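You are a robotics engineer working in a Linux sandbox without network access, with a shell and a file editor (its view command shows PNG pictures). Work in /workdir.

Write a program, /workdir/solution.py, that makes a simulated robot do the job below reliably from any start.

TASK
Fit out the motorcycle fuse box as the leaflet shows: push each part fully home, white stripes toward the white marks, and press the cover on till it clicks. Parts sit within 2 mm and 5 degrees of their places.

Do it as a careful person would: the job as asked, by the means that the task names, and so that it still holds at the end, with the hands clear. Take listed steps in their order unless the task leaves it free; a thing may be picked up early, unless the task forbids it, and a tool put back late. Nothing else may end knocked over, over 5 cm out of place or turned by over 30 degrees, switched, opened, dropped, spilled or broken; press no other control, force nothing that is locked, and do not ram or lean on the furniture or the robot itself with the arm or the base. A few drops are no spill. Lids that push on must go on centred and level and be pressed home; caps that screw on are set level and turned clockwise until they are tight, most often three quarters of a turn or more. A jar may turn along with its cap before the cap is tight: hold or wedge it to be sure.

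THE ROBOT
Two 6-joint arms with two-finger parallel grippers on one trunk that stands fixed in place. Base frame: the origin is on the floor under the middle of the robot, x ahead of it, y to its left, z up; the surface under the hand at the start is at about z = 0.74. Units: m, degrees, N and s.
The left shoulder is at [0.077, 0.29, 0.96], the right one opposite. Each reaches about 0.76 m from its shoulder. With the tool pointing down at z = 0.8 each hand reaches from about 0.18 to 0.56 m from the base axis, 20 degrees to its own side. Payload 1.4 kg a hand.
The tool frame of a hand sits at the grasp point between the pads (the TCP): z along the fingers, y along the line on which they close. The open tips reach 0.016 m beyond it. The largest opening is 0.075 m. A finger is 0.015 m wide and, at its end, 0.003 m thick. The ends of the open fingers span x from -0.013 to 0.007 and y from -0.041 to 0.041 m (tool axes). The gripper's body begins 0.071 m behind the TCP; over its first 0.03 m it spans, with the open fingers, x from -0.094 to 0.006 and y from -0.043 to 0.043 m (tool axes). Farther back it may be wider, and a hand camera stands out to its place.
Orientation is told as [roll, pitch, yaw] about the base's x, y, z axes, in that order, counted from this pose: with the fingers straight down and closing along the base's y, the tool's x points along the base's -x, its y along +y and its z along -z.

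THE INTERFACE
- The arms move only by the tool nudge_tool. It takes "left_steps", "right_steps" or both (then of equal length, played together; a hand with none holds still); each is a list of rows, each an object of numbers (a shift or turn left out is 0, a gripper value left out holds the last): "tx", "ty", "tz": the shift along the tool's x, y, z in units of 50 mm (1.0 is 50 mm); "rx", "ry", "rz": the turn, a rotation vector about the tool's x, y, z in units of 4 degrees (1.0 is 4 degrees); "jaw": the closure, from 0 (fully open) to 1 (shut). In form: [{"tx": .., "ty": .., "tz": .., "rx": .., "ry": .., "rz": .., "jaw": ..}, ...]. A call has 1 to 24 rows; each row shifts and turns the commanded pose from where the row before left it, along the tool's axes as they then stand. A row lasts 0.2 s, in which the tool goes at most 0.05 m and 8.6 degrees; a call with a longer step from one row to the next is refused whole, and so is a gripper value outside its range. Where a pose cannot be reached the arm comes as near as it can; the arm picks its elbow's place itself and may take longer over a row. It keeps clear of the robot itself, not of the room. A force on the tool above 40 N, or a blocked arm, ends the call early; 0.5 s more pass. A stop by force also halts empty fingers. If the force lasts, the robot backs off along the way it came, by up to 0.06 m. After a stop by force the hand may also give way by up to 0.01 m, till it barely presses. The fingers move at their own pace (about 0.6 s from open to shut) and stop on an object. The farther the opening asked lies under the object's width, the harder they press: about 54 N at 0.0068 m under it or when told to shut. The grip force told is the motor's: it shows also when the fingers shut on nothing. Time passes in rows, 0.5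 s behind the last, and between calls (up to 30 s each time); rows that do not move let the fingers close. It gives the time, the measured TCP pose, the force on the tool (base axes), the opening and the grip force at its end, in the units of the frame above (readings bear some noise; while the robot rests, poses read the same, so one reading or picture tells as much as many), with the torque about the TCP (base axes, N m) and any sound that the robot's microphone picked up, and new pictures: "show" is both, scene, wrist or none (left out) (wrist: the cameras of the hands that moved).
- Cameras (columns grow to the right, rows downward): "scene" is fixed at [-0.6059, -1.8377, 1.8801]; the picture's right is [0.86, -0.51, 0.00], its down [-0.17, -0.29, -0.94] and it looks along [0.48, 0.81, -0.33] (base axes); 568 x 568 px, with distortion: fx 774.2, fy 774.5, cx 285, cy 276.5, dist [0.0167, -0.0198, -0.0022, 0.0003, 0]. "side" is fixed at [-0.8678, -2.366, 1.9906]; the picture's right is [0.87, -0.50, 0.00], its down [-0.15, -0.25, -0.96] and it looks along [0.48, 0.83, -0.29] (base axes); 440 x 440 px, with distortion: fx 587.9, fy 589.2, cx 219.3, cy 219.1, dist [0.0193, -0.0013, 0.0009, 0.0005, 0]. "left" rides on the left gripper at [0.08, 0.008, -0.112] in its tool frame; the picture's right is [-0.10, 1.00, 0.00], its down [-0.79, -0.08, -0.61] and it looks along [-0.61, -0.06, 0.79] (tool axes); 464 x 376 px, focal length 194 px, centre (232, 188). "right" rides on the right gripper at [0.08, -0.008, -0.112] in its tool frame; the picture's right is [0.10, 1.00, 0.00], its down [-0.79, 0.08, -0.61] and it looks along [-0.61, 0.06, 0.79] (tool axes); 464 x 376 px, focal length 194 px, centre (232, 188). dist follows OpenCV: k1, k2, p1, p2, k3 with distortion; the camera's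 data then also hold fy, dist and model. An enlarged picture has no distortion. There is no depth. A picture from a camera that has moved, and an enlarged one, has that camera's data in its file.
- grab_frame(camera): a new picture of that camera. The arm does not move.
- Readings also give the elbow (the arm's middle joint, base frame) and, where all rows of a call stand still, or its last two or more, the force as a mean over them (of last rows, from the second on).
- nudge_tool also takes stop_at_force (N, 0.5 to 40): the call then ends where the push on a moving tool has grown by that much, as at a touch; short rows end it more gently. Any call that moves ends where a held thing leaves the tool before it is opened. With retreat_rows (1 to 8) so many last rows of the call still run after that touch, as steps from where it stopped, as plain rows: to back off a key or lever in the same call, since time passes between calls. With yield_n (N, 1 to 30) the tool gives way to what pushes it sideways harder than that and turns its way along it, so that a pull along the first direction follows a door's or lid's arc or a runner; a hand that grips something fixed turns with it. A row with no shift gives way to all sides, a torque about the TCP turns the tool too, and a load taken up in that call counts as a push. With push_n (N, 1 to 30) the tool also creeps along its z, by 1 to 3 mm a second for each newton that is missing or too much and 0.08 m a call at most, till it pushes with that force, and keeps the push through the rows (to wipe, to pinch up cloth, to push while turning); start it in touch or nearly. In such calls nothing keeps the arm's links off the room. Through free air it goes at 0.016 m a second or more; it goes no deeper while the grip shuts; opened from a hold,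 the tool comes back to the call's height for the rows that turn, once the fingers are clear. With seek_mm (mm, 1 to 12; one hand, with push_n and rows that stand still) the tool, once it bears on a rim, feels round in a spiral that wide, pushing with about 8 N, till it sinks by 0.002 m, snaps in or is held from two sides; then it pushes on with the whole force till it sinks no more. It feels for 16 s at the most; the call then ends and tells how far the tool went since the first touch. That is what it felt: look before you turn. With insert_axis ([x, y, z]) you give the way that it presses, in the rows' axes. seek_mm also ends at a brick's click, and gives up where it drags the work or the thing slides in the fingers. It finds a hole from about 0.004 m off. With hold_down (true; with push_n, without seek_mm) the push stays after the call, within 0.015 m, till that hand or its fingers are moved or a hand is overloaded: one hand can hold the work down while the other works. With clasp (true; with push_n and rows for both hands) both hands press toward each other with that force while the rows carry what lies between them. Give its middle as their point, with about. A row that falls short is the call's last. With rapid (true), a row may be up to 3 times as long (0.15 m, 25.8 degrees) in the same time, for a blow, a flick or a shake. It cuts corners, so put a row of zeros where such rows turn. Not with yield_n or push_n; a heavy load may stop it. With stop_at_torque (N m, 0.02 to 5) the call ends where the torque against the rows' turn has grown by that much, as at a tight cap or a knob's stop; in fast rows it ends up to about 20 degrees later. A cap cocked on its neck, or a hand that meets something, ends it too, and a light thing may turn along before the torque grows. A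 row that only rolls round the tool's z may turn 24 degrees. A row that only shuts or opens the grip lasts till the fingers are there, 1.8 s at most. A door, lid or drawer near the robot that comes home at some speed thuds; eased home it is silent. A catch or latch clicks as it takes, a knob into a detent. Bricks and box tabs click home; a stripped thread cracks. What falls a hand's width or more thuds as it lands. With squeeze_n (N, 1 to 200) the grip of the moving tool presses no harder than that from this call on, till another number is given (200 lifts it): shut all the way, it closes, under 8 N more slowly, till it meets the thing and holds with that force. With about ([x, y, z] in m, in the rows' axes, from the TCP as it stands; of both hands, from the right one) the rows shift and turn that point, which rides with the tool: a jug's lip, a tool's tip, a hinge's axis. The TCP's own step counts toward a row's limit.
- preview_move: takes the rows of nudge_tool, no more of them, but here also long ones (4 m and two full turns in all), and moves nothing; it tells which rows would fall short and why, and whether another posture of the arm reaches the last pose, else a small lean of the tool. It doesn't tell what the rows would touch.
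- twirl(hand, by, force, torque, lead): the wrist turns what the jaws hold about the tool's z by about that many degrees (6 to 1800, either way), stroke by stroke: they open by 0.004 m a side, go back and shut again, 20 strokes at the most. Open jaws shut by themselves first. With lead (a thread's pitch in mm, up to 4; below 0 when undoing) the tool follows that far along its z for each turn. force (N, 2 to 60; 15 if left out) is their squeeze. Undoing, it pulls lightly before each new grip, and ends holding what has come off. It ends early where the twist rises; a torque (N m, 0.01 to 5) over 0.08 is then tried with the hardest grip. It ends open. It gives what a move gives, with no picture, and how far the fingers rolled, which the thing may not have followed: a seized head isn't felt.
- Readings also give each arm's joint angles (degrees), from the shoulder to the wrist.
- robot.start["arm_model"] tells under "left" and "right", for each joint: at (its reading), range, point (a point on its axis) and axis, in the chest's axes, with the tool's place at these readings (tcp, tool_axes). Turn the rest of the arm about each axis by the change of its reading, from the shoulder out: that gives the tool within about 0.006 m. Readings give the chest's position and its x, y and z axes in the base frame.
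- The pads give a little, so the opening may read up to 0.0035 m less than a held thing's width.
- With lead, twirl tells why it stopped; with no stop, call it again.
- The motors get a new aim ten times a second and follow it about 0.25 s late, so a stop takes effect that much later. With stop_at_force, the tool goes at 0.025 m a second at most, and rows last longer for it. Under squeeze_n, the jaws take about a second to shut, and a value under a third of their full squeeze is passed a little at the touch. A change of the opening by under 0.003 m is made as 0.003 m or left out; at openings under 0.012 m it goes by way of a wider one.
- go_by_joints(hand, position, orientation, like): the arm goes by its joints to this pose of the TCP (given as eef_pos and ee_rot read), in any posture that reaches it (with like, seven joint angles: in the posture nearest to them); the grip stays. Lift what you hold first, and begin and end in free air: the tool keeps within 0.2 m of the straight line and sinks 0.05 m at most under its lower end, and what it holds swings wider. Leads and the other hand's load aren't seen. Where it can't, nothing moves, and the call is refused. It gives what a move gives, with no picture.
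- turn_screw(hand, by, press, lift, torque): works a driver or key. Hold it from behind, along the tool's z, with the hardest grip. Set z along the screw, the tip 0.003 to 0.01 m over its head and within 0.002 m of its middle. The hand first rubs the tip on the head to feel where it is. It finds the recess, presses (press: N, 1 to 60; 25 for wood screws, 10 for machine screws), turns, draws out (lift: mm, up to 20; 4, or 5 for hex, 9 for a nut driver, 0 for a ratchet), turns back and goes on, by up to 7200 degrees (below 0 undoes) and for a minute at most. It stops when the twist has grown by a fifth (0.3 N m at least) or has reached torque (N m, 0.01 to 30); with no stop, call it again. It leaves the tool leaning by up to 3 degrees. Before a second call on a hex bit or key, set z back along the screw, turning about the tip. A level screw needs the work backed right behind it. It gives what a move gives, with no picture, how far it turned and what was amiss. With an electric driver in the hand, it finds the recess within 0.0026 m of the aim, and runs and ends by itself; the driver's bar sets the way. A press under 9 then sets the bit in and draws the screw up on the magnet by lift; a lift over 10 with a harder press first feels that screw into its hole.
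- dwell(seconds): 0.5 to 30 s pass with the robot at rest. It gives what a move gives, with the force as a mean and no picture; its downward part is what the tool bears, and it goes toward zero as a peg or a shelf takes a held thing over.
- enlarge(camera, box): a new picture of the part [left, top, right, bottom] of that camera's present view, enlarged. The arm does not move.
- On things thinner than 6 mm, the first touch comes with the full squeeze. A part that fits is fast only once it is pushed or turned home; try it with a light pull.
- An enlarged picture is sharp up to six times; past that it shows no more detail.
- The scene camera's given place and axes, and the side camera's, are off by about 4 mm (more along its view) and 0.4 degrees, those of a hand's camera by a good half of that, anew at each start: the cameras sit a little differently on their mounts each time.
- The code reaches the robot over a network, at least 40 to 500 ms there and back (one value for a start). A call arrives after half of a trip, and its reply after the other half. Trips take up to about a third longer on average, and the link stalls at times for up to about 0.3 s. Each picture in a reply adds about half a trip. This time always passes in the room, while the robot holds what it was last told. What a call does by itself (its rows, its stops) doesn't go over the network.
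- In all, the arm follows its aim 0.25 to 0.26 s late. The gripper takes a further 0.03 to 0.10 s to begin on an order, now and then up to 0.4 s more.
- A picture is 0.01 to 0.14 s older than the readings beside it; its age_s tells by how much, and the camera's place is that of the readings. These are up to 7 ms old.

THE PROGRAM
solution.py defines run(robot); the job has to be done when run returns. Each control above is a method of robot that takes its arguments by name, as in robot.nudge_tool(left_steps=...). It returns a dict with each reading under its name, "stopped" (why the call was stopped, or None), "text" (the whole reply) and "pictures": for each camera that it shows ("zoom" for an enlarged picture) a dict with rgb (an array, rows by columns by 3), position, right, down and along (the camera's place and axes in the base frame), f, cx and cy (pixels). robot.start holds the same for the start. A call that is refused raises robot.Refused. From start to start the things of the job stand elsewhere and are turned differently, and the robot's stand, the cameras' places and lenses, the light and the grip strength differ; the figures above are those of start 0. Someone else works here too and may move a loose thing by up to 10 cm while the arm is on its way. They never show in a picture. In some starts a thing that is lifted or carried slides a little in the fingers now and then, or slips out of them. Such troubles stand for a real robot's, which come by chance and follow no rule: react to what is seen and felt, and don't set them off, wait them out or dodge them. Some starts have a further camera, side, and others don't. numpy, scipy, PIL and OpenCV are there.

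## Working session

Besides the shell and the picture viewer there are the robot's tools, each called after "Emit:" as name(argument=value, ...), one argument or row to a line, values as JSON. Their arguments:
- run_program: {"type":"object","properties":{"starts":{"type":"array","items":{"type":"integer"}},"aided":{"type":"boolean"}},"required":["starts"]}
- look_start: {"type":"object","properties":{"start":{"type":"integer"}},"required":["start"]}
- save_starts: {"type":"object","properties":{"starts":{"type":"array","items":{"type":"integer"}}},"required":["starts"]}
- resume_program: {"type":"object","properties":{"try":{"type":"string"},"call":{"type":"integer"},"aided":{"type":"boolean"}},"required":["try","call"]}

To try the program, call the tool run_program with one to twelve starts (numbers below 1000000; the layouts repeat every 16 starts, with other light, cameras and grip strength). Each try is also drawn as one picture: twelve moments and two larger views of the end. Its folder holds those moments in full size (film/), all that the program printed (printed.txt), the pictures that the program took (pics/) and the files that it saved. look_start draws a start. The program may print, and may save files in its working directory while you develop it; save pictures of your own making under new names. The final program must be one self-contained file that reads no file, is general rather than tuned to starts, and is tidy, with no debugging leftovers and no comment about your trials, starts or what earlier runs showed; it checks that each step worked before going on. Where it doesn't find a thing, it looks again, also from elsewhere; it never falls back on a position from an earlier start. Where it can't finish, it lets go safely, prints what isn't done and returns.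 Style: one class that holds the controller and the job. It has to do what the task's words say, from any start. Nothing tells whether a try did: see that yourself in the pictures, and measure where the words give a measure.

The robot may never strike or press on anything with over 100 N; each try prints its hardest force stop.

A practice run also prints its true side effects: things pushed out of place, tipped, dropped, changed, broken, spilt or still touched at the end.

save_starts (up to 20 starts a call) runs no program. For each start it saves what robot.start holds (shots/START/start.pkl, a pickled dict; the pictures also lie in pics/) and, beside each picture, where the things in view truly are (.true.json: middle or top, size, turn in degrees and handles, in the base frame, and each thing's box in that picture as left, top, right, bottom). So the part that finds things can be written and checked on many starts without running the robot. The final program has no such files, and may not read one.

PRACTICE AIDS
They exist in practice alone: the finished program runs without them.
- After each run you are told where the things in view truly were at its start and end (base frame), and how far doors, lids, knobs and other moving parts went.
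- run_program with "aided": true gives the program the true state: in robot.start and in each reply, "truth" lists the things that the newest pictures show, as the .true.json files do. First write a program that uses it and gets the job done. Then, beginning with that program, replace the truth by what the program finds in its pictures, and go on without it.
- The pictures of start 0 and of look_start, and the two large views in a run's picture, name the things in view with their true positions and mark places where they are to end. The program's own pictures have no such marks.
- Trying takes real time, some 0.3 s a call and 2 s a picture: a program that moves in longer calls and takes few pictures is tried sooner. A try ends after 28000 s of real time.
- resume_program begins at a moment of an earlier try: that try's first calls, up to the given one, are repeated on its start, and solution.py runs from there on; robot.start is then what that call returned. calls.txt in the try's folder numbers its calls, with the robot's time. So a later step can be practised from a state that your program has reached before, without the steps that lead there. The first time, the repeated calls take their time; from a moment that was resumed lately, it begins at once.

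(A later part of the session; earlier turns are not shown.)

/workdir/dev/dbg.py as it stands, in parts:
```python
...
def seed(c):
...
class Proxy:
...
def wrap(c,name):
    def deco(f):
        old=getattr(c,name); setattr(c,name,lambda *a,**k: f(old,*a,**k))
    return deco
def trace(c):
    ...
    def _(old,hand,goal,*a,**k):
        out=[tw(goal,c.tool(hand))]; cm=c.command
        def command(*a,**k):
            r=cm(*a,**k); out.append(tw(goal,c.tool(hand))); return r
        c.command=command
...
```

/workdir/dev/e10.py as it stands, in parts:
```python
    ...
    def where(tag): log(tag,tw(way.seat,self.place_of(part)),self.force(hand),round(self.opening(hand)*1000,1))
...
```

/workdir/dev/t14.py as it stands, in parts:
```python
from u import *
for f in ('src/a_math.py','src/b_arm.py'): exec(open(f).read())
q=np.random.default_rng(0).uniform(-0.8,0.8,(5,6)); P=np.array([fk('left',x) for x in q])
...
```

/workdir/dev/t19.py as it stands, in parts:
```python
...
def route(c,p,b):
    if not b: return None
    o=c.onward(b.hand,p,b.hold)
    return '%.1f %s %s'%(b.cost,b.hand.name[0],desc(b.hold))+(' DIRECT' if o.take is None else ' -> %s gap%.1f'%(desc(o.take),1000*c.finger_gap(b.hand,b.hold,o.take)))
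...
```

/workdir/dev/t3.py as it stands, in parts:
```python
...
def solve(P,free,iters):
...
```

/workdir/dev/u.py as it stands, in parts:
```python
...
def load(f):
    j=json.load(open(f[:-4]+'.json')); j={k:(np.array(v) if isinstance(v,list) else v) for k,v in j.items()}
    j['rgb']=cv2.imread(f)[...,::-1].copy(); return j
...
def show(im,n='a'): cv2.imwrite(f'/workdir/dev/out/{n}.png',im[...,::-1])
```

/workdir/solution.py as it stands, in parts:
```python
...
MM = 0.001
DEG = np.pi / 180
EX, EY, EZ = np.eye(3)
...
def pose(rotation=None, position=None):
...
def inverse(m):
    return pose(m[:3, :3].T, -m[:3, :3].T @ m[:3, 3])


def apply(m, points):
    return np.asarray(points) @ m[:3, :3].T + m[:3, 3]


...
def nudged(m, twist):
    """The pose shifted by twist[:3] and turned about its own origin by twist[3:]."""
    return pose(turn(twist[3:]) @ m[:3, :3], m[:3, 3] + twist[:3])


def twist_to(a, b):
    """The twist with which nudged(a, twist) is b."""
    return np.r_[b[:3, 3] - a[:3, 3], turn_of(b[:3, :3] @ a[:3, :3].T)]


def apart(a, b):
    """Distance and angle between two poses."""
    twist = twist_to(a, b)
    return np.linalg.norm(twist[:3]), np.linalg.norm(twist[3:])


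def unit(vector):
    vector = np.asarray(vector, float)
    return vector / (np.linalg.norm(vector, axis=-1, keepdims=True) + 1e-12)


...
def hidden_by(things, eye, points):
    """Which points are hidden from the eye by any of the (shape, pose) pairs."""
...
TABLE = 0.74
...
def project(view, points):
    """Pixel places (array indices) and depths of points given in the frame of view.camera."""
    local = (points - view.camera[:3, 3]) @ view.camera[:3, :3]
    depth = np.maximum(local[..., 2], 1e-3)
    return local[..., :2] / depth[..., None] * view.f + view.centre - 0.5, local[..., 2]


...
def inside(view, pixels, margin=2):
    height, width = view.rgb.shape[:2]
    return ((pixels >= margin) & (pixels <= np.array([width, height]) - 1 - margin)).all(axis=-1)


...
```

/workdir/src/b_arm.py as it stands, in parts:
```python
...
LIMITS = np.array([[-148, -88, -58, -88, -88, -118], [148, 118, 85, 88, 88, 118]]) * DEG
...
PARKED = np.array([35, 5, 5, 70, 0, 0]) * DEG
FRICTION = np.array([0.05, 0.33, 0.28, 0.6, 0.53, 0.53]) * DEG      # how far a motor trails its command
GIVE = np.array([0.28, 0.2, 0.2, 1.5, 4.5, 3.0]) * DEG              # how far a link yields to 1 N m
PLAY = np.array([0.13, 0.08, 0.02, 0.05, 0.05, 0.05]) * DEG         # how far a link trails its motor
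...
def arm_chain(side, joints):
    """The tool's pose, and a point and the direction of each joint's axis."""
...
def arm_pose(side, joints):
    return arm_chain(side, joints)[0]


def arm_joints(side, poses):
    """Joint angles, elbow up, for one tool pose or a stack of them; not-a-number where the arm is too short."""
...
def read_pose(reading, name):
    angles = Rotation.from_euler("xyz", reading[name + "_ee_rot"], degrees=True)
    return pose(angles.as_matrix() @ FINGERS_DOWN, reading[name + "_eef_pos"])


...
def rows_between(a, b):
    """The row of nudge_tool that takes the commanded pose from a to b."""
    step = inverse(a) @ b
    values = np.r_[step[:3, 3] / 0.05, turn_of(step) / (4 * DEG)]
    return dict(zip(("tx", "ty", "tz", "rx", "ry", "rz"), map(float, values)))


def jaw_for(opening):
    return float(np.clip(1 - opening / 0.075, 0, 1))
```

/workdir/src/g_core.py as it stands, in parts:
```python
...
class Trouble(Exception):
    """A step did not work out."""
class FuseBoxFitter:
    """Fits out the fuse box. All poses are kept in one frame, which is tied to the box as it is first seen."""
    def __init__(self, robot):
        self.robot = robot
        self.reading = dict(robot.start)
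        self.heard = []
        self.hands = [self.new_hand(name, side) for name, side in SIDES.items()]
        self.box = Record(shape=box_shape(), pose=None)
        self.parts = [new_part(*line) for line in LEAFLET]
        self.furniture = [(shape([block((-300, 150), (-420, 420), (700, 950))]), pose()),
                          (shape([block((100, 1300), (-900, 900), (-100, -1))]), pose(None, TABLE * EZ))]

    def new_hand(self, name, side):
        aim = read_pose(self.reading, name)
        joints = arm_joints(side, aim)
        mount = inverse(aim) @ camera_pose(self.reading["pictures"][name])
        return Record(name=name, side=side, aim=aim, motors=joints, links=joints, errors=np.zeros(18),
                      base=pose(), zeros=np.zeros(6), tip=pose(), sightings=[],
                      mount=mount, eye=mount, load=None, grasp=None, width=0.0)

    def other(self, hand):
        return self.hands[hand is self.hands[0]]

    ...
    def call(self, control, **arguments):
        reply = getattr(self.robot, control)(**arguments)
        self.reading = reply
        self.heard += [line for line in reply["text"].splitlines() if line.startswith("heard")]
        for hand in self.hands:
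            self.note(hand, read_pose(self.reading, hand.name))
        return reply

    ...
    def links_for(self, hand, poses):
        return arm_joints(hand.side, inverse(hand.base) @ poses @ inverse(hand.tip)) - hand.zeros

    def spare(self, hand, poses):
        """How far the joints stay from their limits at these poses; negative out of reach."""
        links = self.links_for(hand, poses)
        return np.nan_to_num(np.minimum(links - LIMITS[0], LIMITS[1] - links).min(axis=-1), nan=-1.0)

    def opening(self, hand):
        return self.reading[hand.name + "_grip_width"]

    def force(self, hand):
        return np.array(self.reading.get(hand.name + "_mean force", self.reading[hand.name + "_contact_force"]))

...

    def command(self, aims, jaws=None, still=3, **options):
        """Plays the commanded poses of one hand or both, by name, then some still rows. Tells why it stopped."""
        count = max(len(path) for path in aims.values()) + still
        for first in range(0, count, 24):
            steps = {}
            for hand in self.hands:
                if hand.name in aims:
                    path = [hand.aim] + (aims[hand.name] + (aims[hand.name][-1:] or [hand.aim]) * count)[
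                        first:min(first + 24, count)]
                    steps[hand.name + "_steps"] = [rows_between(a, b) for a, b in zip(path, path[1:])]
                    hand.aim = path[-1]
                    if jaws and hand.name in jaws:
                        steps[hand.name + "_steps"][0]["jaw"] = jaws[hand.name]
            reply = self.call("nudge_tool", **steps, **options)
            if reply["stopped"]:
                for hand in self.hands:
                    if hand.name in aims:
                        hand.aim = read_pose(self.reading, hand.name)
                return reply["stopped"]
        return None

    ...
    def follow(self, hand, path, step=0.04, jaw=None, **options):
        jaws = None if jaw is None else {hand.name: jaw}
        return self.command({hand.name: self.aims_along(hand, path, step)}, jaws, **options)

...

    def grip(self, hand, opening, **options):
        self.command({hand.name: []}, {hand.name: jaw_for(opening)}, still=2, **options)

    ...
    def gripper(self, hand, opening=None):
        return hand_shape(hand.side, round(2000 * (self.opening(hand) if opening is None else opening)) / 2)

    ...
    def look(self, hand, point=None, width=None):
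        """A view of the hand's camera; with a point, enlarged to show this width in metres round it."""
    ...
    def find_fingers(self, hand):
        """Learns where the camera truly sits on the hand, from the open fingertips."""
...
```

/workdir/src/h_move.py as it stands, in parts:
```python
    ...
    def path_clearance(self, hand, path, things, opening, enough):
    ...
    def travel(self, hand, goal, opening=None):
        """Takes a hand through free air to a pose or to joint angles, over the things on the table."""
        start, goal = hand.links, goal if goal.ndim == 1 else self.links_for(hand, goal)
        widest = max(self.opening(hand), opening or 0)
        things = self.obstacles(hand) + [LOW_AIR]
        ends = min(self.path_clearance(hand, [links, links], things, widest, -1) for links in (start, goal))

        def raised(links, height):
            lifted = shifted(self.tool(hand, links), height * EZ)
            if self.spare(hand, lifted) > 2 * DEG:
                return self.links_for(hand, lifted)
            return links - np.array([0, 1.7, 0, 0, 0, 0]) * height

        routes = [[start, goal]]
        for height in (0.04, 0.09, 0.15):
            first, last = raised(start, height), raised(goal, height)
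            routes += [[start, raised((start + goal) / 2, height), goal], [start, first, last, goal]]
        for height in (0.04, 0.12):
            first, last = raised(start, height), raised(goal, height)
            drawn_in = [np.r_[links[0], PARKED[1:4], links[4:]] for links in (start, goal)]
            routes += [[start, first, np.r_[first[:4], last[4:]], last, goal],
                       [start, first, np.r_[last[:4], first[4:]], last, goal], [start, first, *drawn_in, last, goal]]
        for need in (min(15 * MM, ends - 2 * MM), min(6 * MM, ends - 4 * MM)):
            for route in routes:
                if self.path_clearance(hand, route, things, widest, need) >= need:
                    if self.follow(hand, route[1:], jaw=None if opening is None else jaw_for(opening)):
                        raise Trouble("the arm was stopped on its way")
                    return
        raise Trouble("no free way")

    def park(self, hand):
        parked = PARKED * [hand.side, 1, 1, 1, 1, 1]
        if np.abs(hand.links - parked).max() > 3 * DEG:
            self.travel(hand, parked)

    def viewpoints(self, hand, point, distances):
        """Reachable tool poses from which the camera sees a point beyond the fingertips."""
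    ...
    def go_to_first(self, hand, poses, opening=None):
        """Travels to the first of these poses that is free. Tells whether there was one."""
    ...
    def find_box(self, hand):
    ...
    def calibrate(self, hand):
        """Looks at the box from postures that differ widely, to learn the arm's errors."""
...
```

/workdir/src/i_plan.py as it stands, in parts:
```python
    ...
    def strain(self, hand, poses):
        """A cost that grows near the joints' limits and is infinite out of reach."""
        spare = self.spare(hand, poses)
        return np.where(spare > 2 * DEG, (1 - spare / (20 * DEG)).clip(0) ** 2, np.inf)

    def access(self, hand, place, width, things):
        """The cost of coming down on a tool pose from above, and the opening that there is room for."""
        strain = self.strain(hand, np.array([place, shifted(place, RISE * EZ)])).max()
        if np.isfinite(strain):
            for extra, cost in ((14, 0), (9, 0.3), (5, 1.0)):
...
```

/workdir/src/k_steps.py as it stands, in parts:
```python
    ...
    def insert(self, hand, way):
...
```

View /workdir/dev/out/a.png

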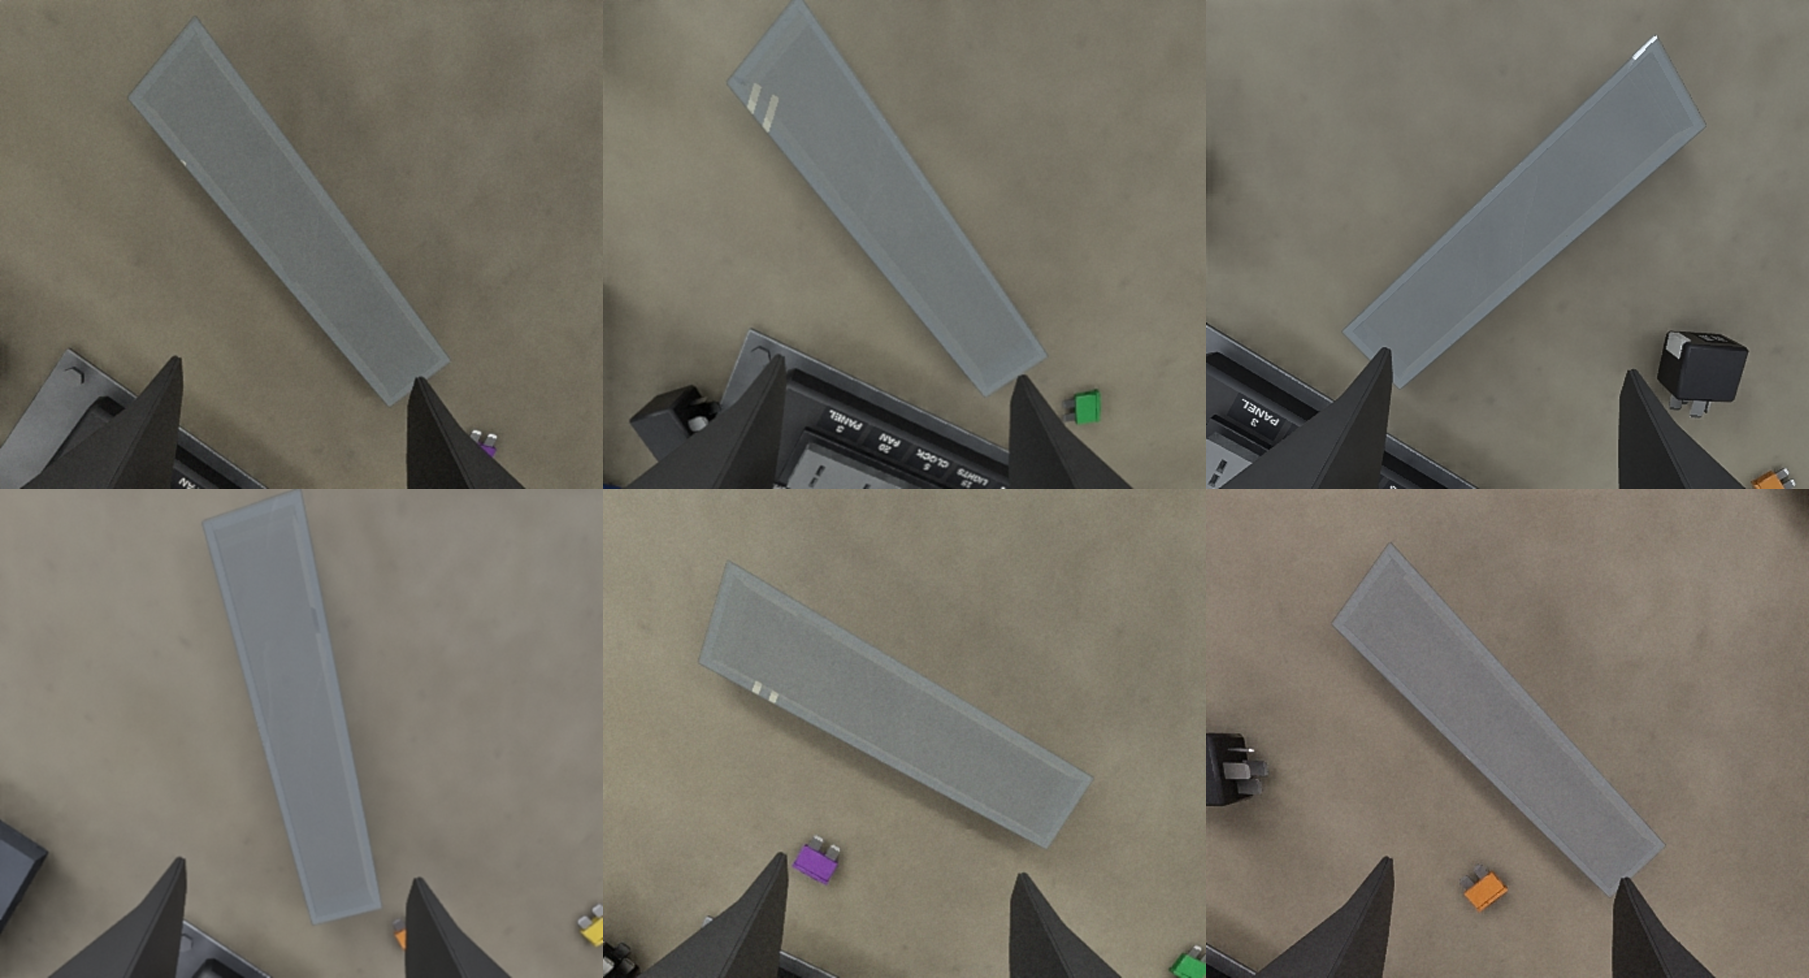

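```bash
cd /workdir; cp -r src dev/src_old1; python3 - <<'E'
import re
def sub(f,a,b):
    s=open(f).read(); assert s.count(a)==1,(f,a,s.count(a)); open(f,'w').write(s.replace(a,b))
def between(f,a,b,new):
    s=open(f).read(); i=s.index(a); j=s.index(b,i) if b else len(s); open(f,'w').write(s[:i]+new+s[j:])
sub('src/b_arm.py','''FRICTION = np.array([0.05, 0.33, 0.28, 0.6, 0.53, 0.53]) * DEG      # how far a motor trails its command
''','''STOPS = LIMITS + np.array([[-1.7, -1.7, -14, -1.7, -1.7, -1.7], [1.7] * 6]) * DEG
SLACK = np.array([0.18, 0.41, 0.15, 0.65, 0.58, 0.58]) * DEG        # how far a link trails its command
''')
sub('src/g_core.py','''links=joints, errors=np.zeros(18),
''','''links=joints, wound=np.zeros(6),
                      errors=np.zeros(18),
''')
sub('src/g_core.py','''        self.heard = []
''','''        self.heard = []
        self.shunned = []
''')
between('src/g_core.py','    def command(self','    def grip(self','''    def command(self, hand, aims, jaw=None, still=3, **options):
        """Plays commanded poses of a hand, then some still rows. Tells whether a touch ended them."""
        aims = aims + (aims[-1:] or [hand.aim]) * still
        for first in range(0, len(aims), 24):
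            path = [hand.aim] + aims[first:first + 24]
            rows = [rows_between(a, b) for a, b in zip(path, path[1:])]
            if jaw is not None:
                rows[0]["jaw"] = jaw
            reply = self.call("nudge_tool", **{hand.name + "_steps": rows}, **options)
            hand.aim = path[-1]
            for change in np.nan_to_num(np.diff(arm_joints(hand.side, np.array(path)), axis=0)):
                hand.wound = np.clip(hand.wound + change, -SLACK, SLACK)
            if reply["stopped"] or "out of reach" in reply["text"]:
                hand.aim, hand.wound = read_pose(reply, hand.name), np.zeros(6)
                if "as was asked" in (reply["stopped"] or ""):
                    return True
                raise Trouble(reply["stopped"] or "the arm fell short")
        return False

    def aimed_joints(self, hand):
        joints = arm_joints(hand.side, hand.aim)
        return joints if np.isfinite(joints).all() else hand.motors

    def aims_along(self, hand, path, step=0.04):
        """Commanded poses that take the links along a path of joint angles, with friction and play taken up."""
        joints, wound = [self.aimed_joints(hand)], hand.wound
        for change in np.diff([hand.links, *path], axis=0):
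            change = change + (np.sign(change) * SLACK - wound) * np.minimum(np.abs(change) / (0.3 * DEG), 0.8)
            wound = np.clip(wound + change, -SLACK, SLACK)
            joints.append(np.clip(joints[-1] + change, *STOPS))
        aims = []
        for start, end in zip(joints, joints[1:]):
            ends = [arm_pose(hand.side, start + share * (end - start)) for share in np.linspace(0, 1, 5)]
            distance, angle = 4 * np.max([apart(a, b) for a, b in zip(ends, ends[1:])], axis=0)
            count = int(max(distance / step, angle / (8 * DEG), np.abs(end - start).max() / (10 * DEG))) + 1
            aims += [arm_pose(hand.side, start + (end - start) * (k + 1) / count) for k in range(count)]
        return aims

    def allowed(self, hand, path):
        """Whether the robot would follow a path of joint angles without stopping short of itself."""
        aims = [hand.aim] + self.aims_along(hand, path)
        aims = [aims[k] for k in np.unique(np.linspace(0, len(aims) - 1, 25).round().astype(int))]
        try:
            reply = self.robot.preview_move(**{hand.name + "_steps": list(map(rows_between, aims, aims[1:]))})
        except self.robot.Refused:
            return True
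        return "fall short" not in reply["text"]

    def line(self, hand, goal, step=0.01, **options):
        """Moves the tool straight to a pose."""
        start = self.tool(hand)
        twist = twist_to(start, goal)
        count = int(max(np.linalg.norm(twist[:3]) / step, np.linalg.norm(twist[3:]) / (5 * DEG))) + 1
        poses = np.array([nudged(start, twist * (k + 1) / count) for k in range(count)])
        if self.spare(hand, poses[-1]) < -6 * DEG or not np.isfinite(self.links_for(hand, poses)).all():
            raise Trouble("out of reach")
        return self.command(hand, self.aims_along(hand, self.links_for(hand, poses)), **options)

    def slopes(self, hand):
        """How the tool's place moves with each joint."""
        tool, points, axes = arm_chain(hand.side, hand.links + hand.zeros)
        return np.cross(axes, tool[:3, 3] - points).T

    def settle(self, hand, goal, within=1.0, tries=5):
        """Corrects the tool's place till the motors tell that it is within these mm, along the base's axes."""
        weights, shares = 1 / (np.ones(3) * within), np.array([1, 0.5, 0, 1, 0, 0])
        weights = weights / weights.max()
        for _ in range(tries):
            miss = twist_to(self.tool(hand), goal)
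            if (np.abs(miss[:3]) <= np.array(within) * MM).all() and np.linalg.norm(miss[3:]) < 1.3 * DEG:
                return
            if self.force(hand)[2] > 12:
                return
            if np.linalg.norm(miss[3:]) > 1.3 * DEG or np.linalg.norm(miss[:3]) > 4 * MM:
                self.line(hand, goal)
                continue
            slopes = self.slopes(hand) * weights[:, None] * shares
            change = 0.9 * shares * np.linalg.solve(slopes.T @ slopes + 0.002 * np.eye(6), slopes.T @ (miss[:3] * weights))
            self.command(hand, self.aims_along(hand, [hand.links + change]))

    def bear(self, hand, force):
        """Makes a tool that stands on something push straight down with about this force."""
        change = GIVE * (((self.force(hand) - force * EZ) * (0.6, 0.6, 1)) @ self.slopes(hand))
        joints, count = self.aimed_joints(hand), 3 + int(np.abs(change).max() / (3 * DEG))
        self.command(hand, [arm_pose(hand.side, np.clip(joints + change * (k + 1) / count, *STOPS))
                            for k in range(count)])

''')
sub('src/g_core.py','''self.command({hand.name: []}, {hand.name: jaw_for(opening)}, still=2, **options)''','''self.command(hand, [], jaw_for(opening), still=2, **options)''')
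sub('src/h_move.py','''                if self.path_clearance(hand, route, things, widest, need) >= need:
                    if self.follow(hand, route[1:], jaw=None if opening is None else jaw_for(opening)):
                        raise Trouble("the arm was stopped on its way")
                    return
''','''                if self.path_clearance(hand, route, things, widest, need) >= need and self.allowed(hand, route[1:]):
                    self.command(hand, self.aims_along(hand, route[1:]), None if opening is None else jaw_for(opening))
                    return
''')
sub('src/i_plan.py','''        spare = self.spare(hand, poses)
        return np.where(spare > 2 * DEG, (1 - spare / (20 * DEG)).clip(0) ** 2, np.inf)
''','''        spare = self.spare(hand, poses)
        cost = (1 - spare / (20 * DEG)).clip(0) ** 2
        for own, links in self.shunned:
            if own is hand:
                cost = cost + np.exp(-(((self.links_for(hand, poses) - links) / (20 * DEG)) ** 2).sum(axis=-1))
        return np.where(spare > 2 * DEG, cost, np.inf)
''')
sub('src/i_plan.py','"""A cost that grows near the joints\' limits and is infinite out of reach."""','"""A cost that grows near the joints\' limits and near postures that failed, and is infinite out of reach."""')
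open('src/j_survey.py','w').write('''
    # ------------------------------------------------------------ finding the loose things

    def overlook(self, point, distances, earlier=()):
        """Takes a camera to where it sees a point from above, and from another side than the earlier views."""
        hand = self.hands[int(point[1] < 0)]
        self.park(self.other(hand))
        poses = self.viewpoints(hand, point, distances)
        eyes = (poses @ hand.eye)[:, :3, 3]
        ways = unit(eyes - point)
        merit = (np.minimum(ways[:, 2], 0.92) - 0.2 * self.strain(hand, poses) - np.linalg.norm(eyes - point, axis=1)
                 - 0.05 * np.abs(self.links_for(hand, poses) - hand.links).max(axis=1))
        for view in earlier:
            merit += np.minimum(np.linalg.norm(ways - unit(view.camera[:3, 3] - point), axis=1), 0.7)
        things = self.things(*self.hands) + self.furniture
        poses = (poses[k] for k in np.argsort(-merit)[:300] if poses[k, 2, 3] > TABLE + 0.09
                 and not hidden_by(things, eyes[k], np.array([point + 0.02 * unit(eyes[k] - point)]))[0])
        return hand if self.go_to_first(hand, poses, 0.075) else None

    def survey(self, wanted, near=None):
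        """Looks over the table patch by patch, from near a point outward, till the wanted things are found."""
        cells = np.array([(x, y, TABLE + 5 * MM) for x in np.arange(0.24, 0.8, 0.025) for y in np.arange(-0.56, 0.54, 0.025)])
        beyond = apply(inverse(self.box.pose), cells)
        cells = cells[(beyond[:, 0] < 0.16) | (np.abs(beyond[:, 1] - 0.06) > 0.17)]
        covered = hidden_by([(self.box.shape, self.box.pose)], self.box.pose[:3, 3] + 9 * EZ, cells)
        cells, unseen = cells[~covered], np.ones((~covered).sum(), bool)
        close = np.linalg.norm(cells[:, None] - cells, axis=2) < 0.12
        while unseen.any() and any(thing.pose is None for thing in wanted):
            crowd = close @ unseen.astype(float)
            if near is not None:
                crowd = crowd * np.exp(-np.linalg.norm(cells - near, axis=1) / 0.12)
            patch = close[crowd.argmax()] & unseen
            point = cells[patch].mean(axis=0)
            unseen[np.flatnonzero(patch)[np.argsort(np.linalg.norm(cells[patch] - point, axis=1))[:3]]] = False
            hand = self.overlook(point, (0.27, 0.33))
            if hand:
                view = self.look(hand, point, 0.36)
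                self.review(view)
                pixels, depths = project(view, cells)
                unseen &= ~(inside(view, pixels, 14) & (depths < 0.45)
                            & ~hidden_by(self.things(*self.parts), view.camera[:3, 3], cells))
''')
s=open('dev/dbg.py').read()
s=s.replace('''        def command(*a,**k):
            r=cm''','''        def command(*a,**k):
            r=cm''')
open('dev/dbg.py','w').write(s)
E
cat > dev/e16.py <<'E'
import sys
def run(robot):
    c=FuseBoxFitter(Proxy(robot)); trace(c); Q=[]; V=[]; T={}
    @wrap(c,'command')
    def _(old,h,*a,**k):
        r=old(h,*a,**k); Q.append((h.side,c.aimed_joints(h),h.motors.copy(),h.wound.copy())); return r
    for h in c.hands: c.park(h); c.find_fingers(h)
    c.find_box(c.hands[0])
    for h in c.hands: c.calibrate(h); c.park(h)
    seed(c); poses=[p.pose for p in c.parts]
    for p in c.parts: p.pose=None
    def review(view):
        V.append(dict(rgb=view.rgb.astype(np.uint8),f=view.f,centre=view.centre,camera=view.camera,hands=[(h.side,c.tool(h),c.opening(h)) for h in c.hands]))
    c.review=review
    c.survey(c.parts)
    pickle.dump(dict(views=V,box=c.box.pose,W=c.W,poses=poses,Q=Q,holders=[f[1] for f in c.furniture[2:-1]]),open('set.pkl','wb')); print(len(V))
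E
./mk dev/dbg.py dev/e16.py; python3 -c "import ast;ast.parse(open('solution.py').read())"
```

```text
(no output)
```

Emit:
run_program(
  starts=[36],
  aided=true,
)

```text
start 36: the program crashed; ended at 97 s after 53 calls; force stops 0; side effects: none; picture: runs/024_start36/film.png
truly, at the start (base frame, m): red blade fuse middle [0.37, 0.115, 0.742], turned 129.0 degrees; green blade fuse middle [0.472, -0.02, 0.742], turned -48.0 degrees; orange blade fuse middle [0.383, 0.0, 0.742], turned -147.0 degrees; yellow blade fuse middle [0.532, 0.103, 0.742], turned 157.0 degrees; black relay middle [0.425, -0.303, 0.754], turned 0.0 degrees; black relay middle [0.573, -0.207, 0.756], turned -90.0 degrees; black relay middle [0.464, -0.368, 0.754], turned 149.0 degrees; flasher can middle [0.706, 0.151, 0.755], turned -179.0 degrees; ignition module middle [0.674, -0.249, 0.759], turned -27.0 degrees; brown diode middle [0.456, 0.329, 0.746], turned 162.0 degrees; clear fuse cover middle [0.438, -0.148, 0.752], turned 68.0 degrees; fuse holder middle [0.585, 0.21, 0.748], turned -90.0 degrees; relay holder middle [0.595, -0.35, 0.748], turned -90.0 degrees
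truly, at the end (base frame, m): red blade fuse middle [0.37, 0.115, 0.742], turned 129.0 degrees; green blade fuse middle [0.472, -0.02, 0.742], turned -48.0 degrees; orange blade fuse middle [0.383, 0.0, 0.742], turned -147.0 degrees; yellow blade fuse middle [0.532, 0.103, 0.742], turned 157.0 degrees; purple blade fuse middle [0.708, 0.065, 0.742], turned 69.0 degrees; black relay middle [0.425, -0.303, 0.754], turned 0.0 degrees; black relay middle [0.573, -0.207, 0.756], turned -90.0 degrees; black relay middle [0.464, -0.368, 0.754], turned 149.0 degrees; flasher can middle [0.706, 0.151, 0.755], turned -179.0 degrees; ignition module middle [0.674, -0.249, 0.759], turned -27.0 degrees; brown diode middle [0.456, 0.329, 0.746], turned 162.0 degrees; clear fuse cover middle [0.438, -0.148, 0.752], turned 68.0 degrees; relay holder middle [0.595, -0.35, 0.748], turned -90.0 degrees
Traceback (most recent call last):
  File "solution.py", line 1567, in run
    c.survey(c.parts)
    ~~~~~~~~^^^^^^^^^
  File "solution.py", line 1258, in survey
    hand = self.overlook(point, (0.27, 0.33))
  File "solution.py", line 1241, in overlook
    return hand if self.go_to_first(hand, poses, 0.075) else None
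                   ~~~~~~~~~~~~~~~~^^^^^^^^^^^^^^^^^^^^
  File "solution.py", line 971, in go_to_first
    for place in poses:
                 ^^^^^
  File "solution.py", line 1239, in <genexpr>
    poses = (poses[k] for k in np.argsort(-merit)[:300] if poses[k, 2, 3] > TABLE + 0.09
                                                           ~~~~~^^^^^^^^^
TypeError: 'generator' object is not subscriptable
```

```bash
cd /workdir; sed -i 's/        poses = (poses\[k\] for k in np.argsort(-merit)\[:300\]/        clear = (poses[k] for k in np.argsort(-merit)[:300]/; s/return hand if self.go_to_first(hand, poses, 0.075) else None/return hand if self.go_to_first(hand, clear, 0.075) else None/' src/j_survey.py; ./mk dev/dbg.py dev/e16.py
```

```text
(no output)
```

Emit:
run_program(
  starts=[36],
  aided=true,
)

```text
start 36: the program ran to its end; ended at 268 s after 172 calls; force stops 0; side effects: none; picture: runs/025_start36/film.png
truly, at the start (base frame, m): red blade fuse middle [0.37, 0.115, 0.742], turned 129.0 degrees; green blade fuse middle [0.472, -0.02, 0.742], turned -48.0 degrees; orange blade fuse middle [0.383, 0.0, 0.742], turned -147.0 degrees; yellow blade fuse middle [0.532, 0.103, 0.742], turned 157.0 degrees; black relay middle [0.425, -0.303, 0.754], turned 0.0 degrees; black relay middle [0.573, -0.207, 0.756], turned -90.0 degrees; black relay middle [0.464, -0.368, 0.754], turned 149.0 degrees; flasher can middle [0.706, 0.151, 0.755], turned -179.0 degrees; ignition module middle [0.674, -0.249, 0.759], turned -27.0 degrees; brown diode middle [0.456, 0.329, 0.746], turned 162.0 degrees; clear fuse cover middle [0.438, -0.148, 0.752], turned 68.0 degrees; fuse holder middle [0.585, 0.21, 0.748], turned -90.0 degrees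; relay holder middle [0.595, -0.35, 0.748], turned -90.0 degrees
truly, at the end (base frame, m): red blade fuse middle [0.37, 0.115, 0.742], turned 129.0 degrees; green blade fuse middle [0.472, -0.02, 0.742], turned -48.0 degrees; blue blade fuse middle [0.73, 0.25, 0.742], turned 144.0 degrees; orange blade fuse middle [0.383, 0.0, 0.742], turned -147.0 degrees; yellow blade fuse middle [0.532, 0.103, 0.742], turned 157.0 degrees; black relay middle [0.425, -0.303, 0.754], turned 0.0 degrees; black relay middle [0.573, -0.207, 0.756], turned -90.0 degrees; black relay middle [0.464, -0.368, 0.754], turned 149.0 degrees; flasher can middle [0.706, 0.151, 0.755], turned -179.0 degrees; ignition module middle [0.674, -0.249, 0.759], turned -27.0 degrees; brown diode middle [0.456, 0.329, 0.746], turned 162.0 degrees; clear fuse cover middle [0.438, -0.148, 0.752], turned 68.0 degrees; fuse holder middle [0.585, 0.21, 0.748], turned -90.0 degrees; leaflet middle [0.886, 0.087, 0.873], turned -88.0 degrees; relay holder middle [0.595, -0.35, 0.748], turned -90.0 degrees
31
```

```bash
cd /workdir; cat > dev/t31.py <<'E'
from mock import *
d=pickle.load(open('runs/025_start36/set.pkl','rb'))
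ims=[cv2.resize(v['rgb'],None,fx=0.5,fy=0.5,interpolation=cv2.INTER_AREA) for v in d['views']][:24]
show(np.vstack([np.hstack(ims[i:i+6]) for i in range(0,24,6)]))
for s in (1,-1):
    Q=[q for q in d['Q'] if q[0]==s]; lead=np.array([q[1]-q[2] for q in Q])/DEG; w=np.sign([q[3] for q in Q])
    for j in range(6):
        A=np.c_[w[:,j],np.ones(len(w))]; x=np.linalg.lstsq(A,lead[:,j],rcond=None)[0]; print(s,j,x.round(2),np.std(lead[:,j]-A@x).round(2))
E
python3 dev/t31.py
```

```text
1 0 [ 0.01 -0.1 ] 0.16
1 1 [ 0.18 -0.1 ] 0.25
1 2 [-0.03  0.12] 0.43
1 3 [ 0.44 -0.05] 0.34
1 4 [0.52 0.04] 0.13
1 5 [ 0.43 -0.1 ] 0.18
-1 0 [ 0.03 -0.1 ] 0.12
-1 1 [ 0.24 -0.02] 0.33
-1 2 [ 0.14 -0.24] 0.54
-1 3 [0.53 0.16] 0.33
-1 4 [0.49 0.02] 0.13
-1 5 [ 0.47 -0.04] 0.15
```

View /workdir/dev/out/a.png

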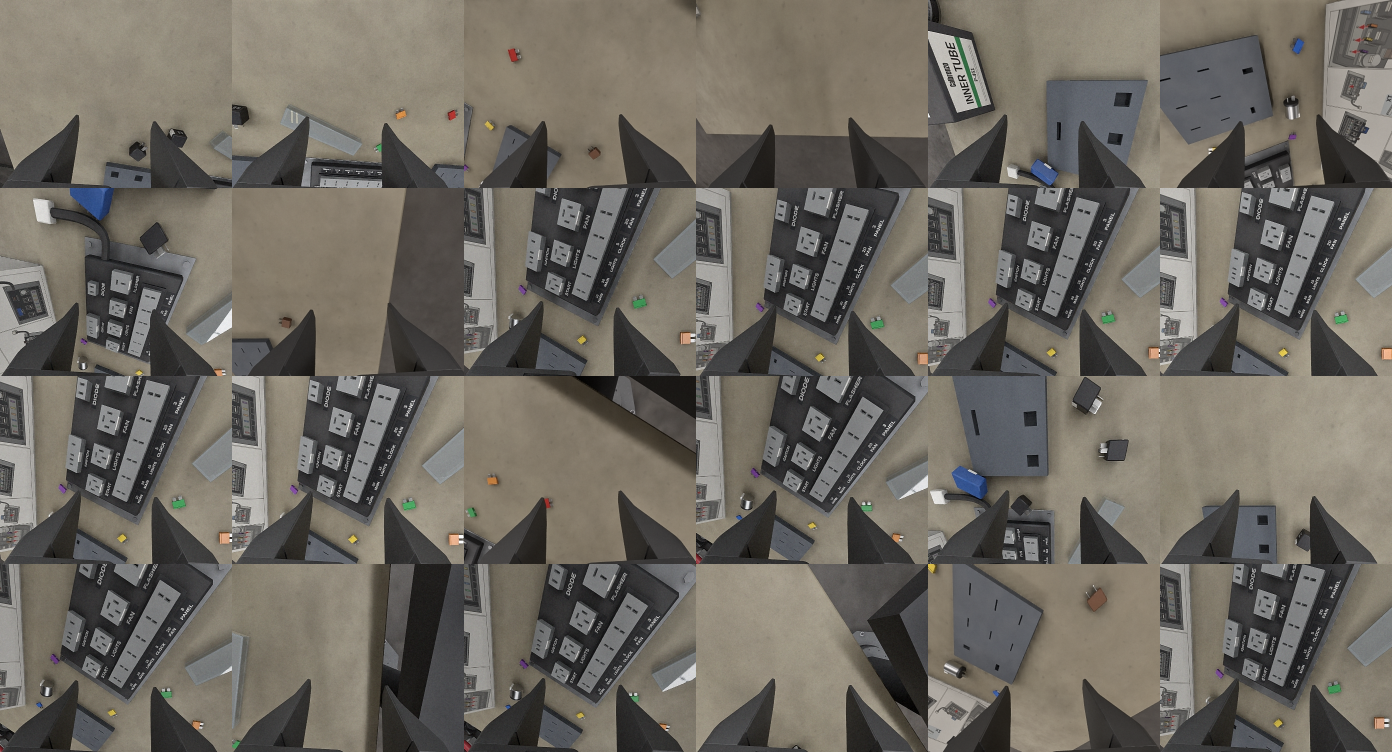

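```bash
cd /workdir; cat > dev/ed.py <<'E'
def sub(f,a,b):
    f='/workdir/'+f; s=open(f).read(); assert s.count(a)==1,(f,a,s.count(a)); open(f,'w').write(s.replace(a,b))
def between(f,a,b,new):
    f='/workdir/'+f; s=open(f).read(); i=s.index(a); j=s.index(b,i) if b else len(s); open(f,'w').write(s[:i]+new+s[j:])
E
python3 - <<'E'
import sys; sys.path.insert(0,'dev')
from ed import *
sub('src/b_arm.py','[0.18, 0.41, 0.15, 0.65, 0.58, 0.58]','[0.16, 0.35, 0.12, 0.58, 0.56, 0.54]')
between('src/j_survey.py','    def survey(',None,'''    def on_table(self, points):
        """Which points lie over the open table: clear of the box, and before the leaflet and what stands by it."""
        x, y = np.moveaxis(apply(inverse(self.box.pose), points)[..., :2], -1, 0)
        return ((points[..., 0] > 0.21) & (np.abs(points[..., 1]) < 0.6)
                & (x < np.where(np.abs(y - 0.06) < 0.17, 0.165, 0.23)) & ((np.abs(x) > 0.085) | (np.abs(y) > 0.105)))

    def survey(self, wanted, near=None):
        """Looks over the table patch by patch, from near a point outward, till the wanted things are found."""
        cells = np.array(list(itertools.product(np.arange(0.25, 0.8, 0.025), np.arange(-0.56, 0.52, 0.025), [TABLE + 5 * MM])))
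        cells = cells[self.on_table(cells)]
        distances = np.linalg.norm(cells[:, None] - cells, axis=2)
        unseen = 1 / (1 + (np.linalg.norm(cells - (self.box.pose[:3, 3] if near is None else near), axis=1)
                           / (0.3 if near is None else 0.06)) ** 2)
        for _ in range(24):
            if not unseen.any() or all(thing.pose is not None for thing in wanted):
                return
            best = (np.exp(-(distances / 0.1) ** 2) @ unseen * (unseen > 0)).argmax()
            unseen[distances[best] < 0.04] = 0
            hand = self.overlook(cells[best], (0.27, 0.33))
            if hand:
                view = self.look(hand, cells[best], 0.38)
                self.review(view)
                pixels, depths = project(view, cells)
                things = self.things(*self.parts, hand) + [(self.gripper(hand), nudged(self.tool(hand), np.zeros(6)))]
                unseen[inside(view, pixels, 16) & (depths < 0.45) & ~hidden_by(things, view.camera[:3, 3], cells)] = 0
''')
sub('src/j_survey.py','''                things = self.things(*self.parts, hand) + [(self.gripper(hand), nudged(self.tool(hand), np.zeros(6)))]
                unseen[inside(view, pixels, 16) & (depths < 0.45) & ~hidden_by(things, view.camera[:3, 3], cells)] = 0
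''','''                hidden = hidden_by(self.things(*self.parts), view.camera[:3, 3], cells)
                unseen[inside(view, pixels, 16) & (depths < 0.45) & ~hidden] = 0
''')
sub('dev/e16.py',"    def review(view):\n","    def review(view):\n        if len(V)==13:\n            for p in c.parts: p.pose=np.eye(4)\n")
E
./mk dev/dbg.py dev/e16.py
```

```text
(no output)
```

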